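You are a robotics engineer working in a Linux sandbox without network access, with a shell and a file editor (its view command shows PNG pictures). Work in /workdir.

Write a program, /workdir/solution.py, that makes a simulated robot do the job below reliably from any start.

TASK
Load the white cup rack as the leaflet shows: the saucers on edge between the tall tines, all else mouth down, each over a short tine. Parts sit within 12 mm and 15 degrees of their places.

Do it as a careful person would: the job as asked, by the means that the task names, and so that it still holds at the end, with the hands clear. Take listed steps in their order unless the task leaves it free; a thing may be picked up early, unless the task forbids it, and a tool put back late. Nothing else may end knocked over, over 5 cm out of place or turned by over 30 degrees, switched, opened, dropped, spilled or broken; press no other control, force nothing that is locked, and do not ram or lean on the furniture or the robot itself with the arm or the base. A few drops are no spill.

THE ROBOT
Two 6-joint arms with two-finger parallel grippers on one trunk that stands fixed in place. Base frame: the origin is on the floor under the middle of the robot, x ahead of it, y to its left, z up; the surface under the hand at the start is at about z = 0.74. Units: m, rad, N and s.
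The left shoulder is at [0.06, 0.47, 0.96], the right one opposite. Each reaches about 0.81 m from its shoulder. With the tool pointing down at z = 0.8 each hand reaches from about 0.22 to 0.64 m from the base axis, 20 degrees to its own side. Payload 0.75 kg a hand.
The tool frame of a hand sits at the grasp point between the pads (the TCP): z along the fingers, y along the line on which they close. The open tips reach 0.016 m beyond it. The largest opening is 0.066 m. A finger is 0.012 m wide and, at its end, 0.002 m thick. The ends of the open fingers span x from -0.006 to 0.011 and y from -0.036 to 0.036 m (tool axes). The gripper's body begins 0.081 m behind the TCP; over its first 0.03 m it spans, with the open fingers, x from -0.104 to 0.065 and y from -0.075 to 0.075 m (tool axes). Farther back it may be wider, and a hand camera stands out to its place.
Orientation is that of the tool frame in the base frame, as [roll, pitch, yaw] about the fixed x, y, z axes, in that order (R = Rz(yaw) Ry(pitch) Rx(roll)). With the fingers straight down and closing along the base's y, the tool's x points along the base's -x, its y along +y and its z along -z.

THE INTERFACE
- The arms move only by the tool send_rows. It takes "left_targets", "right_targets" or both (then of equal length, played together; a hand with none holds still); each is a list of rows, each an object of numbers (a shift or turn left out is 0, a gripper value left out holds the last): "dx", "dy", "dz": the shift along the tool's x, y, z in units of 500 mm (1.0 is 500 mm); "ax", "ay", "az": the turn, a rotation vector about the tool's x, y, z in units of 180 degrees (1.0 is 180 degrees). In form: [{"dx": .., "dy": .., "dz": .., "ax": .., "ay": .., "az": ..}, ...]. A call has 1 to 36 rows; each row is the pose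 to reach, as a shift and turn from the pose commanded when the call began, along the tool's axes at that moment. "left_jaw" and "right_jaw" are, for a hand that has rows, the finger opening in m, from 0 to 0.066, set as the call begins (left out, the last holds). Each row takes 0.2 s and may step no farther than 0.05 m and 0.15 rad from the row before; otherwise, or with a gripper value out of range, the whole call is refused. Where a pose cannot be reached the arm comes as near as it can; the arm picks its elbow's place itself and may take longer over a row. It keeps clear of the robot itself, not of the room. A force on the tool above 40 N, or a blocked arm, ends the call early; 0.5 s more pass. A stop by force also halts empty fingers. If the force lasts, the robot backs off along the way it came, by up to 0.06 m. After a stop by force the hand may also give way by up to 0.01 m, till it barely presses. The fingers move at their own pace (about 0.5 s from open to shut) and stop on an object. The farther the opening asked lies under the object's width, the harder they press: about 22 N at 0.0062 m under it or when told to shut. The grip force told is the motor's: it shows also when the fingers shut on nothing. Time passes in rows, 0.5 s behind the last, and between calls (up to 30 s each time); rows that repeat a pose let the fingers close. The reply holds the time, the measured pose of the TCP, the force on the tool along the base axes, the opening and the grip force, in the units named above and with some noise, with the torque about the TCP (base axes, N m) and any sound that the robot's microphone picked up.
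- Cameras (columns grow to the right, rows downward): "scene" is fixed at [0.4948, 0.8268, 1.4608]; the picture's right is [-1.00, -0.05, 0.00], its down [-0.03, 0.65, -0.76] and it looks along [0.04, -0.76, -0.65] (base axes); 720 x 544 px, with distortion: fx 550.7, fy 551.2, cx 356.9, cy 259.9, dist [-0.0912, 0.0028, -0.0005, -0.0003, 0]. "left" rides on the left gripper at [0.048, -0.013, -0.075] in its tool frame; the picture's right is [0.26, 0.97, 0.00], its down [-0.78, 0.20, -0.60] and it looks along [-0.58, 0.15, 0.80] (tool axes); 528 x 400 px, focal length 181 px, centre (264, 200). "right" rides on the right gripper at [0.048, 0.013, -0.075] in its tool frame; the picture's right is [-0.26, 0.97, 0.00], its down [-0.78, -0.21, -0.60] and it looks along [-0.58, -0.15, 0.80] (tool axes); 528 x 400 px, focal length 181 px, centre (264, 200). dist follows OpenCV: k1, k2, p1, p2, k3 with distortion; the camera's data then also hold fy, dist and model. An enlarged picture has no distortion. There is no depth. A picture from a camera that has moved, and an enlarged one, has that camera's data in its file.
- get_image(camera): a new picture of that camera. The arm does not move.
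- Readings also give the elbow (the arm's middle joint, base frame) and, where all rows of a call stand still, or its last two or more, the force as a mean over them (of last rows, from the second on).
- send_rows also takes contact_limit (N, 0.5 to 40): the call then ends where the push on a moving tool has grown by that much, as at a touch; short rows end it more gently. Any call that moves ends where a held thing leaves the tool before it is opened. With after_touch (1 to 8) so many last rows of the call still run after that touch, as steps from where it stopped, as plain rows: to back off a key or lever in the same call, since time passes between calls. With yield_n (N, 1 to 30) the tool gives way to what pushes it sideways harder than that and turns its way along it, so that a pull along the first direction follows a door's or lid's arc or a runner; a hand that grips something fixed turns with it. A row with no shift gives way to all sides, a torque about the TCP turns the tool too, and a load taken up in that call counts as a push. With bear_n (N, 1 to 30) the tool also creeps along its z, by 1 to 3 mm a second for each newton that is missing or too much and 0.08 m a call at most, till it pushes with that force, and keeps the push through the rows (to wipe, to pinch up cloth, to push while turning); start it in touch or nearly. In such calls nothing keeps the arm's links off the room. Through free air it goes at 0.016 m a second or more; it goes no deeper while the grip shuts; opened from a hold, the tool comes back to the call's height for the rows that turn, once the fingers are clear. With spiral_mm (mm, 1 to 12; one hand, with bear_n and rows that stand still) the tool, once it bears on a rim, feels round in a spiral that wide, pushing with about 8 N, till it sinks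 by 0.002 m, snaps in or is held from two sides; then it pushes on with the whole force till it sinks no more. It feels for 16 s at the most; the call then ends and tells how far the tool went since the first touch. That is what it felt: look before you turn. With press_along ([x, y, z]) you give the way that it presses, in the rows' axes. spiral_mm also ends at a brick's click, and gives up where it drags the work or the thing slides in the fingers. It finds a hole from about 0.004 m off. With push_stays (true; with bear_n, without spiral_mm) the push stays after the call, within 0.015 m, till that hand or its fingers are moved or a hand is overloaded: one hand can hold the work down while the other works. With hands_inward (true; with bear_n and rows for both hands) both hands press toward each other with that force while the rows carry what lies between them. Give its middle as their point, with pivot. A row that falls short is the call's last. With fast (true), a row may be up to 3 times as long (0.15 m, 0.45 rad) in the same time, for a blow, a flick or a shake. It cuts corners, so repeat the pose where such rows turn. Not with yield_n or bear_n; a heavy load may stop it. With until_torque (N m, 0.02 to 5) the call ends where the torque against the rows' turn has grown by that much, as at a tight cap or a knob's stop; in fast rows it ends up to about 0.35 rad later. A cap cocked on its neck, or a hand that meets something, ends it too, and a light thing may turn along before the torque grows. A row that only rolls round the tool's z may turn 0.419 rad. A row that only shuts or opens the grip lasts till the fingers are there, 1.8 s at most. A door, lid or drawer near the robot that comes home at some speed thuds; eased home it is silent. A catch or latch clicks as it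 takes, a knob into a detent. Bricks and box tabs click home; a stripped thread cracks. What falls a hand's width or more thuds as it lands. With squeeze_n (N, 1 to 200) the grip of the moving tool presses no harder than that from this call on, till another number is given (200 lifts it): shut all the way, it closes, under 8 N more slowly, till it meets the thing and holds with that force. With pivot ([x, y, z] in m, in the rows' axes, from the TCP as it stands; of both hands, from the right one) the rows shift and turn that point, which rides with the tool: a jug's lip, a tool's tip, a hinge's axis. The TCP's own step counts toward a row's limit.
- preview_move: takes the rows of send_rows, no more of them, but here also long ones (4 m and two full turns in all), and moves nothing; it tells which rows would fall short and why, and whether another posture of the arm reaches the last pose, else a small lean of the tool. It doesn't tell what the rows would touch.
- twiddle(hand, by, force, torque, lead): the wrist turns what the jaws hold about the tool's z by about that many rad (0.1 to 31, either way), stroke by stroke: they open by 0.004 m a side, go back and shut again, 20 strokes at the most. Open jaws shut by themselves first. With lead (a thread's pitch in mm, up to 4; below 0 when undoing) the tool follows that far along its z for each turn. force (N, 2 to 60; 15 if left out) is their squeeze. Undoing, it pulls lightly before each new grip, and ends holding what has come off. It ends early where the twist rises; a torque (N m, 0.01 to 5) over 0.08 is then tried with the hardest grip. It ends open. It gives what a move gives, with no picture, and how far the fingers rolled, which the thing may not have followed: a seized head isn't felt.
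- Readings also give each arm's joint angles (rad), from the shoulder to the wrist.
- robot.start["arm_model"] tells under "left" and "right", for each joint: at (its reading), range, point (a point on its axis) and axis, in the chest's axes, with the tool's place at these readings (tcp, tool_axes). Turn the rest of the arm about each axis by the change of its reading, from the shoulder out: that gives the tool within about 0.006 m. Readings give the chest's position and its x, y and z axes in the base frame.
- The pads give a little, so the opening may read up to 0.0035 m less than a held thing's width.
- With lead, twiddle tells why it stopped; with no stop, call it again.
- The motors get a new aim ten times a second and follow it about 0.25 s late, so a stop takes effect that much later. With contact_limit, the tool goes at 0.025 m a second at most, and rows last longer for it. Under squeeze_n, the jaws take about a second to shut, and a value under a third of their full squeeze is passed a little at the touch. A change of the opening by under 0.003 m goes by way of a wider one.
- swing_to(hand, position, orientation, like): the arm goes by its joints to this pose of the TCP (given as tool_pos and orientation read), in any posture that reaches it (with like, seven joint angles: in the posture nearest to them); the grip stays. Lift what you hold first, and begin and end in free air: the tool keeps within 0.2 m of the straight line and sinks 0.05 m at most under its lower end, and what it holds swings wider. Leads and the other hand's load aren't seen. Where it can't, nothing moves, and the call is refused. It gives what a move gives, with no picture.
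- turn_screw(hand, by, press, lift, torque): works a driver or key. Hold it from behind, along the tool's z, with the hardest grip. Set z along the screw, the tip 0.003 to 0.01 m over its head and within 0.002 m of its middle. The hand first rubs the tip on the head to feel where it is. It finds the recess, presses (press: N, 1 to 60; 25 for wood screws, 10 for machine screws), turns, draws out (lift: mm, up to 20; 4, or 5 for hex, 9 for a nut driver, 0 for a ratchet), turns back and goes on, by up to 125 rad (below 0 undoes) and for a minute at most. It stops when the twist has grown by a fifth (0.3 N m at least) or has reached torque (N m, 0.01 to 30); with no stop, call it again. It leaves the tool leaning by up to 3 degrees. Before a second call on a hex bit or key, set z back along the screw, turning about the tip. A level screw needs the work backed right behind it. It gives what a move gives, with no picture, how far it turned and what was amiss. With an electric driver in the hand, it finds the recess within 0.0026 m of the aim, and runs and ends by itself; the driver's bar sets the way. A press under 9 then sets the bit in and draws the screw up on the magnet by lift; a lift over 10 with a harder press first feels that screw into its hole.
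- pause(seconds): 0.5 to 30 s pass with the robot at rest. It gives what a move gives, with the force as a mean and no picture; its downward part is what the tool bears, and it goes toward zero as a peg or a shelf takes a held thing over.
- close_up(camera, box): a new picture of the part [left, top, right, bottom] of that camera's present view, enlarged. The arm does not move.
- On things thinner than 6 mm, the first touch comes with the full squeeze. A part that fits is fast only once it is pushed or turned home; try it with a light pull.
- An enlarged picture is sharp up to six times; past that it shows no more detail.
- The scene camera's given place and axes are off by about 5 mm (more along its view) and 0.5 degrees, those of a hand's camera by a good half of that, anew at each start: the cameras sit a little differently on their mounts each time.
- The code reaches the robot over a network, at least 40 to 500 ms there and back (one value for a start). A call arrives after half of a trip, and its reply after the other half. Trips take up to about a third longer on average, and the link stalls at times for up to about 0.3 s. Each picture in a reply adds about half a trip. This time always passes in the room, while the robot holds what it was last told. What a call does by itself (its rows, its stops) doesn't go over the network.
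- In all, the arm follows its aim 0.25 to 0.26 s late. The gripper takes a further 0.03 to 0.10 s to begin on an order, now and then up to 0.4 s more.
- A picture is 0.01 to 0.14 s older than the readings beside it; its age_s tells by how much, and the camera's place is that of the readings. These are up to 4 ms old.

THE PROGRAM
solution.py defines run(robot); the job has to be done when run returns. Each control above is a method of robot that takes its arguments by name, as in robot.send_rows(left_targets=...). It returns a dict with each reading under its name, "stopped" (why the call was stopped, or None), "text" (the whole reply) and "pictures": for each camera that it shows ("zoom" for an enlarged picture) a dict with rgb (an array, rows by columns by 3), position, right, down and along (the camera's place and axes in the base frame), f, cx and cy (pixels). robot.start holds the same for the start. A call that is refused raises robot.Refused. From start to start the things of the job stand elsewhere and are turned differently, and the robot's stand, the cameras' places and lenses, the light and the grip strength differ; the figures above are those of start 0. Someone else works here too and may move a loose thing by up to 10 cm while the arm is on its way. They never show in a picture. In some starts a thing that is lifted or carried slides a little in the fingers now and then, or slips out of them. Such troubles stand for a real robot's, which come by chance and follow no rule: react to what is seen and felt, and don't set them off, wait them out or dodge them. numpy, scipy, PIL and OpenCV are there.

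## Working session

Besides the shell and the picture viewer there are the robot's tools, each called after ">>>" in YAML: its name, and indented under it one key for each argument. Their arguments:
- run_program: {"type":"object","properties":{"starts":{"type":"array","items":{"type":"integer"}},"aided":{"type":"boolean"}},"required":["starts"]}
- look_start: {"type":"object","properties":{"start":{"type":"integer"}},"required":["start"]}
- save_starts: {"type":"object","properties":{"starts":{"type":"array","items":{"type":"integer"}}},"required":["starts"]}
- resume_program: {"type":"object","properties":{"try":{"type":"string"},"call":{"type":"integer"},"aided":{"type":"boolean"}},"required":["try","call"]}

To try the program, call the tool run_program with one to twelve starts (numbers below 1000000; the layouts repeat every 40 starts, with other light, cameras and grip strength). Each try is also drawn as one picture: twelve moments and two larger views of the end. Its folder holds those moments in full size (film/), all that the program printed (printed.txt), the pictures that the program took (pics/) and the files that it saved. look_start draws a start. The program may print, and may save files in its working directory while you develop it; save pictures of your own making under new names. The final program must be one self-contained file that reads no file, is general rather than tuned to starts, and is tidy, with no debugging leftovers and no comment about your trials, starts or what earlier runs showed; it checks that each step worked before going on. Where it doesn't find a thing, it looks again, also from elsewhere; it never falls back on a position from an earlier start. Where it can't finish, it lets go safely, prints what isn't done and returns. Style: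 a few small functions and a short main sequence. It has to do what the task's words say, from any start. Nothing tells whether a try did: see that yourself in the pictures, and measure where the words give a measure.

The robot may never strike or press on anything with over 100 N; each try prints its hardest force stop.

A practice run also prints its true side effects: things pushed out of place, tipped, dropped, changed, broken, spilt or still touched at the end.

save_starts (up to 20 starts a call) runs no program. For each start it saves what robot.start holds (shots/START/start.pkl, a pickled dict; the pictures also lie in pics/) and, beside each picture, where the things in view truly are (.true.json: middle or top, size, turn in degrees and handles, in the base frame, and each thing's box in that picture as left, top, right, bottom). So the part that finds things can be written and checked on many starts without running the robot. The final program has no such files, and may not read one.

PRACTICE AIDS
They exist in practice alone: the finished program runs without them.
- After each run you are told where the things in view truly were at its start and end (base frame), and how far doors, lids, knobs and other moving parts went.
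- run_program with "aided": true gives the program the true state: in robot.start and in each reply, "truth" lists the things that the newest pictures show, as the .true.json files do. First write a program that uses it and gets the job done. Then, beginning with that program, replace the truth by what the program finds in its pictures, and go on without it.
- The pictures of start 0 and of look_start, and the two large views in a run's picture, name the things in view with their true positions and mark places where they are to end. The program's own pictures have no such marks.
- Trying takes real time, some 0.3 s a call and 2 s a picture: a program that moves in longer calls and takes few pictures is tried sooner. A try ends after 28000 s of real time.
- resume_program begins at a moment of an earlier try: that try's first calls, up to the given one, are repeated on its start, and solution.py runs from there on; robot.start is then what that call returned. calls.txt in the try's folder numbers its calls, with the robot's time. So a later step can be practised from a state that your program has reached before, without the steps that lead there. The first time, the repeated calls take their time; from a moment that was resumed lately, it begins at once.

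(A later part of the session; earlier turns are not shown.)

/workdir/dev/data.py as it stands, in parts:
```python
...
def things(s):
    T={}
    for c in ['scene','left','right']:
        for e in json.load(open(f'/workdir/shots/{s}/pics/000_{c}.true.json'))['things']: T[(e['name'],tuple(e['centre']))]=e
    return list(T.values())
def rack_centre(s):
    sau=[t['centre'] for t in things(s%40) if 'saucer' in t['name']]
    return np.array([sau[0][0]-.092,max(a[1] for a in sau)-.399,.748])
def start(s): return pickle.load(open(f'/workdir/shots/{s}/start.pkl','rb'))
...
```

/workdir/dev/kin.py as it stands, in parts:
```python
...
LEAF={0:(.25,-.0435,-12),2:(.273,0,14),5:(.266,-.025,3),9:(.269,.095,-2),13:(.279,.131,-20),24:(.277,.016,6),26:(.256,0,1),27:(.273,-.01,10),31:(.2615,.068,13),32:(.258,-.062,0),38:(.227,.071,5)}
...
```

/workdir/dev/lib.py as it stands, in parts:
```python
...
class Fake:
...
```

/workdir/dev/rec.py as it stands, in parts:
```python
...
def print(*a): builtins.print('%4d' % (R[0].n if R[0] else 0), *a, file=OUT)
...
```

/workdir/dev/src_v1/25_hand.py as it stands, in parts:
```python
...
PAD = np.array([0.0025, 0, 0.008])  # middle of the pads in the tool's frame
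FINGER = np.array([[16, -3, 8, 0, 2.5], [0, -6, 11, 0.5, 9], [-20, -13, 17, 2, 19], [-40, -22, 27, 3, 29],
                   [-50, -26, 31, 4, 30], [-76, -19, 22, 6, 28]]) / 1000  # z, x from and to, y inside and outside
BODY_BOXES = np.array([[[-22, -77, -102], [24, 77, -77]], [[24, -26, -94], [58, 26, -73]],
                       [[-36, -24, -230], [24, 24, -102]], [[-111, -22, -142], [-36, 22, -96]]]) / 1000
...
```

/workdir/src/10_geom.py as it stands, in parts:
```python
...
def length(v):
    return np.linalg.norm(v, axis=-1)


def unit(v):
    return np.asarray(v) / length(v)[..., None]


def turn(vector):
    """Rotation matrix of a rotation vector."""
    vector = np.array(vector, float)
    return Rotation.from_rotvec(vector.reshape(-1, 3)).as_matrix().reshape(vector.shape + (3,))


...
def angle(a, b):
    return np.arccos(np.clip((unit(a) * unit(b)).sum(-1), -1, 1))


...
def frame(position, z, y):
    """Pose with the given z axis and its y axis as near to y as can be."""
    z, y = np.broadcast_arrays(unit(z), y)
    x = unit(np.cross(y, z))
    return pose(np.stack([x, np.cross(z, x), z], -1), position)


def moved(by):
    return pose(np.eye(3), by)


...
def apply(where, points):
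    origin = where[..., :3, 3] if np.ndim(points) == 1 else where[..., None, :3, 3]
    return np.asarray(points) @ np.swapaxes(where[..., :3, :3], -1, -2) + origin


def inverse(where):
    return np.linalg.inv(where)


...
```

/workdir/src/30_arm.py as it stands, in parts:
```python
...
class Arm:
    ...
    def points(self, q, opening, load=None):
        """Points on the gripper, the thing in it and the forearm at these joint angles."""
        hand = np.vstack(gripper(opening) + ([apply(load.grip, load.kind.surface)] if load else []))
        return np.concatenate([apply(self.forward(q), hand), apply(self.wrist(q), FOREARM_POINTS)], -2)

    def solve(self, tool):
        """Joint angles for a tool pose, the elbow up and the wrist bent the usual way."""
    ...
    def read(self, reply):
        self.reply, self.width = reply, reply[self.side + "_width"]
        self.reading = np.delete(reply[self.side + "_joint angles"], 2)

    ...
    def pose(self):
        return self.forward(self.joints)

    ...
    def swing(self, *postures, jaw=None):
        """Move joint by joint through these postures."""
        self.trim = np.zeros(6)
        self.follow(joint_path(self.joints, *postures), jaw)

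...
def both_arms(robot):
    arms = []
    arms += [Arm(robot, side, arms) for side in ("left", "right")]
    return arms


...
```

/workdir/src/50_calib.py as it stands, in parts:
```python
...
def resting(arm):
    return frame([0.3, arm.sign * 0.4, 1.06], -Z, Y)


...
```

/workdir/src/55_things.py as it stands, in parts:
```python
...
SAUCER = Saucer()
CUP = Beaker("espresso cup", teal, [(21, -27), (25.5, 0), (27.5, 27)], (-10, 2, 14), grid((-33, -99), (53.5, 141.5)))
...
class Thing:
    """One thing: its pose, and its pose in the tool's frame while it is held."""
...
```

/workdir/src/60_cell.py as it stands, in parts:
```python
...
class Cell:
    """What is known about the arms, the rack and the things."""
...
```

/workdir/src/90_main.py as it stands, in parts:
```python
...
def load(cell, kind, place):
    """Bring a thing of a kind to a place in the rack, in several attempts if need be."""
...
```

View /workdir/pics/v.png

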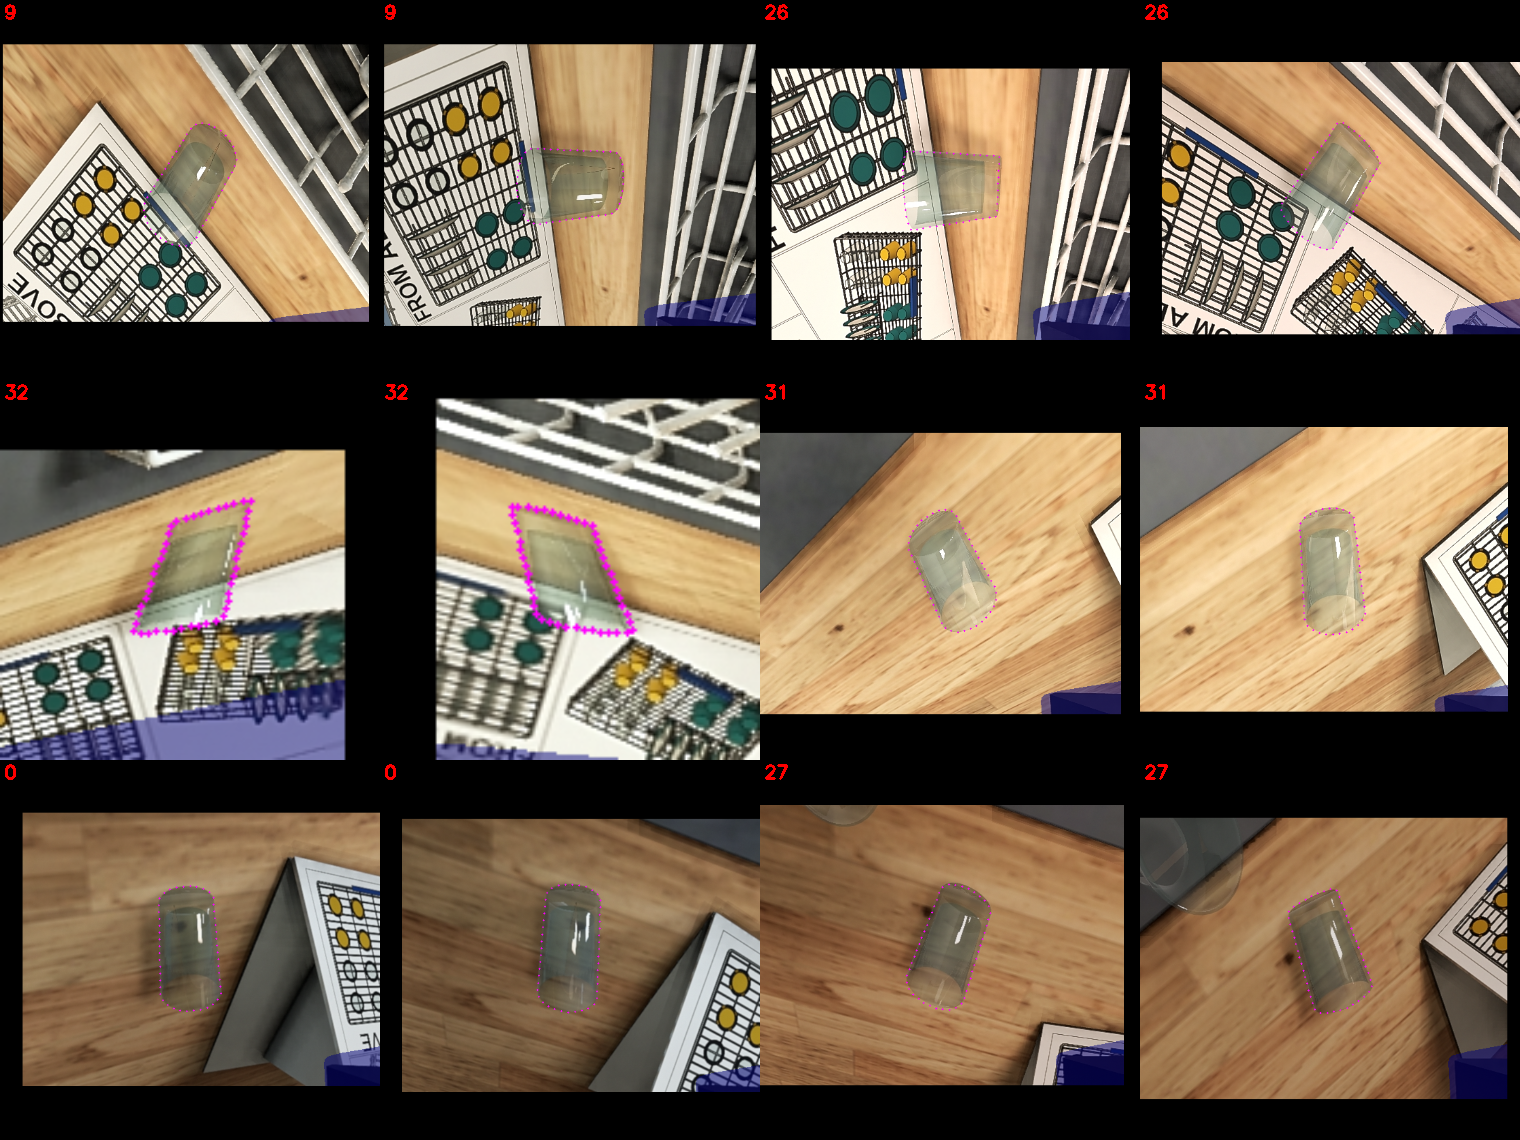

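```bash
cd /workdir && export OMP_NUM_THREADS=1 OPENBLAS_NUM_THREADS=1; cat > dev/t75.py <<'E'
exec(open('/workdir/dev/kin.py').read().split("if __name__")[0])
def cell_of(s):
    global calibrate,find_leaflet
    rack=moved(data.rack_centre(s)+[.002,0,0]); st=data.start(s)
    calibrate=lambda arms:(rack,[]); l=LEAF.get(s,(.3,.05,0)); find_leaflet=lambda *a:rack@pose(turn(np.radians(l[2])*Z),[l[0],l[1],-.008])
    arms=both_arms(Fake(st))
    for a in arms: a.swing(a.solve(resting(a)))
    cell=Cell(arms)
    for k in (SAUCER,CUP):
        for p in rack@k.places: t=Thing(k,p,.6); t.loaded=True; cell.things.append(t)
    return cell
FAR=pickle.load(open('/workdir/dev/far.pkl','rb'))
if __name__=='__main__':
  rng=np.random.default_rng(0)
  for s in (9,26,32,31):
    cell=cell_of(s); arm=cell.arms[1]; P=cell.rack@FAR[s]; ax=P[:3,2]
    tree=cKDTree(np.vstack([cell.fixed]+[apply(t.pose,t.kind.surface) for t in cell.things]))
    for hmin,skew,up in ((-.013,.3,0),(-.02,.3,0),(-.02,.3,.004),(-.024,.3,.004),(-.024,.5,.004),(-.028,.3,.004)):
        n=150000
        z=turn(rng.uniform(-.3,1.4,(n,1))*Z)@turn(rng.uniform(.1,1.3,(n,1))*-Y)@-Z
        y=unit(np.cross(z,ax))*rng.choice([-1,1],(n,1)); y=(turn(z*rng.uniform(-.7,.7,(n,1)))@y[...,None])[...,0]
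        T=frame(P[:3,3]+hmin*ax+up*Z,z,y)@moved(-PAD); T=T[np.abs(T[:,:3,1]@ax)<np.sin(skew)]
        q=arm.solve(T); ok=(q[:,1]<1.21)&(q[:,2]>.45)&(q[:,4]>.25)&(q[:,4]<1.9)&(np.abs(q[:,5])<2.9); T,q=T[ok][:2500],q[ok][:2500]
        if not len(q): print(s,hmin,'none'); continue
        pts=arm.points(q,.054); f=tree.query(pts,distance_upper_bound=.02)[0].min(1).clip(0,.02); tab=pts[...,2].min(1)-.740
        b=np.minimum(f,tab+.002).argmax(); zz=T[b,:3,2]
        print(s,hmin,skew,up,'free %.1f table %.1f'%(1000*f[b],1000*tab[b]),'tilt %d head %d'%(np.degrees(angle(zz,-Z)),np.degrees(np.arctan2(zz[1],zz[0]))),'skew %d'%np.degrees(np.arcsin(T[b,:3,1]@ax)),'tip %d'%np.degrees(np.arcsin(T[b,2,1])),'cam','down' if T[b,2,0]<0 else 'up',q[b].round(2))
E
python3 dev/t75.py
```

```text
9 -0.013 0.3 0 free 2.8 table 2.1 tilt 43 head 34 skew -14 tip 9 cam down [ 0.64  1.21  0.71 -0.05  0.47  0.31]
9 -0.02 0.3 0 free 3.1 table 2.2 tilt 40 head 28 skew 9 tip -8 cam up [ 0.67  1.2   0.71 -0.21  0.55 -2.61]
9 -0.02 0.3 0.004 free 4.5 table 1.9 tilt 38 head 34 skew 0 tip -17 cam up [ 0.65  1.21  0.67 -0.06  0.6  -2.55]
9 -0.024 0.3 0.004 free 3.9 table 6.3 tilt 42 head 30 skew -13 tip 7 cam down [ 0.67  1.15  0.81 -0.21  0.45  0.48]
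9 -0.024 0.5 0.004 free 3.6 table 2.9 tilt 47 head 28 skew -4 tip 14 cam down [ 0.68  1.13  0.9  -0.45  0.32  0.91]
9 -0.028 0.3 0.004 free 3.2 table 3.8 tilt 35 head 37 skew 10 tip -11 cam up [ 0.65  1.2   0.65 -0.    0.67 -2.79]
26 -0.013 none
26 -0.02 none
26 -0.02 0.3 0.004 free 3.0 table 0.7 tilt 50 head 39 skew 9 tip -21 cam up [ 0.67  1.21  0.78  0.06  0.28 -2.71]
26 -0.024 0.3 0.004 free 2.7 table 1.7 tilt 49 head 35 skew -12 tip 15 cam down [ 0.69  1.21  0.75 -0.19  0.32  0.6 ]
26 -0.024 0.5 0.004 free 3.2 table 0.8 tilt 49 head 34 skew -10 tip 17 cam down [ 0.7   1.21  0.76 -0.21  0.32  0.67]
26 -0.028 0.3 0.004 free 2.4 table 0.7 tilt 48 head 36 skew -15 tip 14 cam down [ 0.69  1.21  0.75 -0.11  0.35  0.48]
32 -0.013 0.3 0 free 14.5 table 11.8 tilt 26 head -2 skew 0 tip 0 cam down [ 0.6   1.19  0.61 -0.33  0.98  0.75]
32 -0.02 0.3 0 free 15.1 table 9.2 tilt 23 head 2 skew -1 tip 0 cam down [ 0.58  1.17  0.64 -0.25  0.99  0.68]
32 -0.02 0.3 0.004 free 18.9 table 13.3 tilt 20 head 4 skew 2 tip 0 cam up [ 0.57  1.2   0.56 -0.19  1.07 -2.53]
32 -0.024 0.3 0.004 free 14.5 table 11.8 tilt 21 head 3 skew -1 tip 0 cam down [ 0.58  1.18  0.6  -0.22  1.04  0.65]
32 -0.024 0.5 0.004 free 15.1 table 12.2 tilt 19 head 1 skew 3 tip 0 cam up [ 0.58  1.2   0.56 -0.2   1.09 -2.53]
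32 -0.028 0.3 0.004 free 15.7 table 9.4 tilt 17 head 11 skew 1 tip -3 cam up [ 0.56  1.18  0.59 -0.12  1.08 -2.57]
31 -0.013 0.3 0 free 10.3 table 7.6 tilt 50 head 11 skew -16 tip 5 cam down [ 0.29  1.2   0.79 -0.25  0.27  0.41]
31 -0.02 0.3 0 free 10.2 table 8.2 tilt 48 head 3 skew -11 tip 2 cam down [ 0.33  1.2   0.76 -0.52  0.4   0.71]
31 -0.02 0.3 0.004 free 14.8 table 11.9 tilt 46 head 5 skew -11 tip 2 cam down [ 0.32  1.2   0.74 -0.4   0.44  0.6 ]
31 -0.024 0.3 0.004 free 13.2 table 12.1 tilt 43 head 2 skew 10 tip -1 cam up [ 0.33  1.21  0.71 -0.4   0.53 -2.55]
31 -0.024 0.5 0.004 free 14.0 table 11.4 tilt 43 head 5 skew 12 tip -2 cam up [ 0.32  1.2   0.72 -0.31  0.51 -2.64]
31 -0.028 0.3 0.004 free 13.9 table 10.3 tilt 43 head 6 skew -11 tip 4 cam down [ 0.32  1.18  0.75 -0.32  0.47  0.54]
```

```bash
cd /workdir && export OMP_NUM_THREADS=1 OPENBLAS_NUM_THREADS=1; cat > dev/t76.py <<'E'
exec(open('/workdir/dev/t75.py').read().split("FAR=pickle")[0]); FAR=pickle.load(open('/workdir/dev/far.pkl','rb'))
rng=np.random.default_rng(0)
def clearance(T,obst,w):
    L=apply(inverse(T),obst); out=[]
    for lo,hi in BODY_BOXES:
        d=np.maximum(lo-L,L-hi); out.append((length(d.clip(0))+d.max(-1).clip(max=0)).min(1))
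    z=L[...,2]; l,r,i,o=(np.interp(-z,-FINGER[:,0],c) for c in FINGER.T[1:]); y=np.abs(L[...,1])-w/2
    d=np.stack([np.maximum(l-L[...,0],L[...,0]-r),np.maximum(i-y,y-o),np.maximum(z-.016,-.076-z)],-1); out.append((length(d.clip(0))+d.max(-1).clip(max=0)).min(1))
    return np.array(out)-.002
for s in (9,26):
    cell=cell_of(s); arm=cell.arms[1]; P=cell.rack@FAR[s]; ax=P[:3,2]
    obst=np.vstack([cell.fixed]+[apply(t.pose,t.kind.surface) for t in cell.things]); obst=obst[(length(obst-P[:3,3])<.24)&(obst[:,2]>.775)]
    for h,up,skew in ((-.02,0,.3),(-.02,.004,.3),(-.024,.004,.3),(-.024,.008,.3),(-.024,.008,.5),(-.024,.012,.3),(-.028,.012,.3),(-.028,.016,.3)):
      for flip in (-1,1):
        m=np.array([.6,.75,0]); sg=np.array([.3,.2,.35])
        for it in range(6):
            x=m+sg*rng.normal(size=(1500,3)); z=turn(x[:,:1]*Z)@turn(x[:,1:2]*-Y)@-Z
            y=(turn(z*x[:,2:])@(unit(np.cross(z,ax))*flip)[...,None])[...,0]
            T=frame(P[:3,3]+h*ax+up*Z,z,y)@moved(-PAD); q=arm.solve(T)
            ok=(np.abs(T[:,:3,1]@ax)<np.sin(skew))&(q[:,1]<1.222)&(q[:,2]>.45)&(q[:,4]>.2)&(np.abs(q[:,5])<2.95); x,T,q=x[ok][:120],T[ok][:120],q[ok][:120]
            if len(q)<5: break
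            c=clearance(T,obst,.052); tab=arm.points(q,.052)[...,2].min(1)-.740; f=np.minimum(c.min(0),tab+.002); b=np.argsort(-f)[:max(3,len(f)//6)]; m=x[b].mean(0); sg=.5*sg+.5*x[b].std(0)
        else:
            b=b[0]; print(s,h,up,skew,'down' if T[b,2,0]<0 else 'up  ','clear',(1000*c[:,b]).round(),'table %.1f'%(1000*tab[b]),'head,tilt',np.degrees(x[b,:2]).round(),'skew %d'%np.degrees(np.arcsin(T[b,:3,1]@ax)),'tip %d'%np.degrees(np.arcsin(T[b,2,1])),q[b].round(2))
E
python3 dev/t76.py
```

```text
9 -0.02 0 0.3 down clear [-4. -4.  8. 57. -2.] table -5.2 head,tilt [41. 47.] skew -2 tip 26 [0.62 1.15 0.88 0.26 0.3  0.33]
9 -0.02 0 0.3 up   clear [ 5. 52. 18. 12.  0.] table -1.7 head,tilt [37. 38.] skew 3 tip -17 [ 0.64  1.21  0.66  0.    0.59 -2.65]
9 -0.02 0.004 0.3 down clear [-1. -2. 26. 68.  5.] table 1.8 head,tilt [30. 39.] skew 4 tip 18 [ 0.67  1.22  0.64 -0.16  0.61  0.77]
9 -0.02 0.004 0.3 up   clear [ 7. 56. 22. 17.  4.] table 1.9 head,tilt [39. 38.] skew 3 tip -17 [ 0.63  1.22  0.64  0.04  0.62 -2.68]
9 -0.024 0.004 0.3 down clear [-0. -0. 28. 69.  2.] table 1.9 head,tilt [31. 38.] skew 2 tip 17 [ 0.66  1.22  0.63 -0.12  0.65  0.7 ]
9 -0.024 0.004 0.3 up   clear [13. 57. 21. 16.  3.] table 1.0 head,tilt [46. 37.] skew 6 tip -19 [ 0.61  1.22  0.62  0.18  0.68 -2.85]
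9 -0.024 0.008 0.3 down clear [ 4.  3. 32. 73.  7.] table 5.0 head,tilt [34. 37.] skew 3 tip 19 [ 0.65  1.22  0.6  -0.04  0.68  0.66]
9 -0.024 0.008 0.3 up   clear [10. 58. 27. 20.  7.] table 5.2 head,tilt [43. 36.] skew 3 tip -18 [ 0.62  1.22  0.62  0.12  0.69 -2.75]
9 -0.024 0.008 0.5 down clear [ 3.  3. 32. 72.  6.] table 5.1 head,tilt [33. 37.] skew 4 tip 19 [ 0.65  1.21  0.63 -0.07  0.66  0.68]
9 -0.024 0.008 0.5 up   clear [ 7. 57. 29. 20.  7.] table 5.2 head,tilt [41. 36.] skew 2 tip -18 [ 0.63  1.22  0.61  0.08  0.69 -2.68]
9 -0.024 0.012 0.3 down clear [ 7.  6. 36. 77.  9.] table 8.6 head,tilt [36. 36.] skew 4 tip 20 [ 0.64  1.22  0.6  -0.01  0.69  0.64]
9 -0.024 0.012 0.3 up   clear [12. 61. 30. 24. 11.] table 8.9 head,tilt [45. 36.] skew 4 tip -19 [ 0.62  1.21  0.61  0.15  0.7  -2.77]
9 -0.028 0.012 0.3 down clear [ 8.  8. 38. 77.  8.] table 8.7 head,tilt [38. 35.] skew 2 tip 19 [0.64 1.21 0.61 0.02 0.71 0.58]
9 -0.028 0.012 0.3 up   clear [10. 58. 34. 23. 11.] table 8.2 head,tilt [44. 35.] skew 0 tip -20 [ 0.62  1.2   0.62  0.12  0.72 -2.69]
9 -0.028 0.016 0.3 down clear [13. 11. 42. 78. 11.] table 12.3 head,tilt [42. 35.] skew 0 tip 20 [0.63 1.22 0.58 0.08 0.75 0.5 ]
9 -0.028 0.016 0.3 up   clear [14. 64. 37. 29. 14.] table 12.4 head,tilt [47. 34.] skew 3 tip -20 [ 0.61  1.22  0.57  0.17  0.77 -2.79]
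26 -0.02 0 0.3 down clear [-6. -5.  1. 54. -5.] table -5.7 head,tilt [45. 52.] skew -4 tip 29 [0.64 1.22 0.77 0.45 0.27 0.13]
26 -0.02 0 0.3 up   clear [-6. 40.  3. -1. -6.] table -4.5 head,tilt [44. 50.] skew 6 tip -25 [ 0.65  1.22  0.76  0.28  0.3  -2.88]
26 -0.02 0.004 0.3 down clear [-4. -4.  2. 57. -3.] table -1.8 head,tilt [46. 53.] skew -5 tip 29 [0.64 1.21 0.77 0.5  0.28 0.08]
26 -0.02 0.004 0.3 up   clear [-2. 44.  6.  1. -0.] table -1.4 head,tilt [46. 49.] skew 4 tip -28 [ 0.64  1.22  0.73  0.37  0.35 -2.92]
26 -0.024 0.004 0.3 down clear [-4. -4.  2. 56. -3.] table -4.5 head,tilt [50. 52.] skew -3 tip 32 [ 0.62  1.22  0.76  0.63  0.34 -0.01]
26 -0.024 0.004 0.3 up   clear [-4. 43.  7.  2. -3.] table -3.1 head,tilt [47. 48.] skew 4 tip -28 [ 0.64  1.22  0.73  0.36  0.38 -2.91]
26 -0.024 0.008 0.3 down clear [-4. -4.  5. 57. -3.] table 0.0 head,tilt [48. 52.] skew -4 tip 30 [0.63 1.2  0.79 0.58 0.3  0.02]
26 -0.024 0.008 0.3 up   clear [ 0. 47. 11.  4. -0.] table 1.1 head,tilt [48. 47.] skew 4 tip -27 [ 0.64  1.22  0.7   0.35  0.43 -2.91]
26 -0.024 0.008 0.5 down clear [-2. -4.  2. 58. -4.] table -0.2 head,tilt [50. 53.] skew -5 tip 31 [ 0.62  1.2   0.79  0.73  0.31 -0.15]
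26 -0.024 0.008 0.5 up   clear [-1. 47. 13.  4. -1.] table 1.5 head,tilt [46. 47.] skew 4 tip -26 [ 0.65  1.22  0.7   0.27  0.42 -2.84]
26 -0.024 0.012 0.3 down clear [-4. -4. 11. 58. -3.] table 5.2 head,tilt [44. 52.] skew -5 tip 27 [0.65 1.18 0.81 0.35 0.27 0.22]
26 -0.024 0.012 0.3 up   clear [ 4. 51. 15.  6.  3.] table 5.3 head,tilt [48. 47.] skew 5 tip -26 [ 0.64  1.22  0.69  0.32  0.45 -2.89]
26 -0.028 0.012 0.3 down clear [-3. -3.  9. 58. -3.] table 2.3 head,tilt [49. 52.] skew -4 tip 30 [ 0.63  1.19  0.8   0.62  0.32 -0.02]
26 -0.028 0.012 0.3 up   clear [ 2. 49. 15.  5.  2.] table 3.0 head,tilt [51. 46.] skew 4 tip -28 [ 0.63  1.22  0.69  0.4   0.48 -2.95]
26 -0.028 0.016 0.3 down clear [-0. -0. 27. 66. -1.] table 9.8 head,tilt [37. 45.] skew -4 tip 21 [ 0.69  1.21  0.69 -0.06  0.46  0.62]
26 -0.028 0.016 0.3 up   clear [ 5. 52. 19.  6.  5.] table 7.4 head,tilt [50. 46.] skew 5 tip -27 [ 0.63  1.21  0.69  0.38  0.48 -2.95]
```

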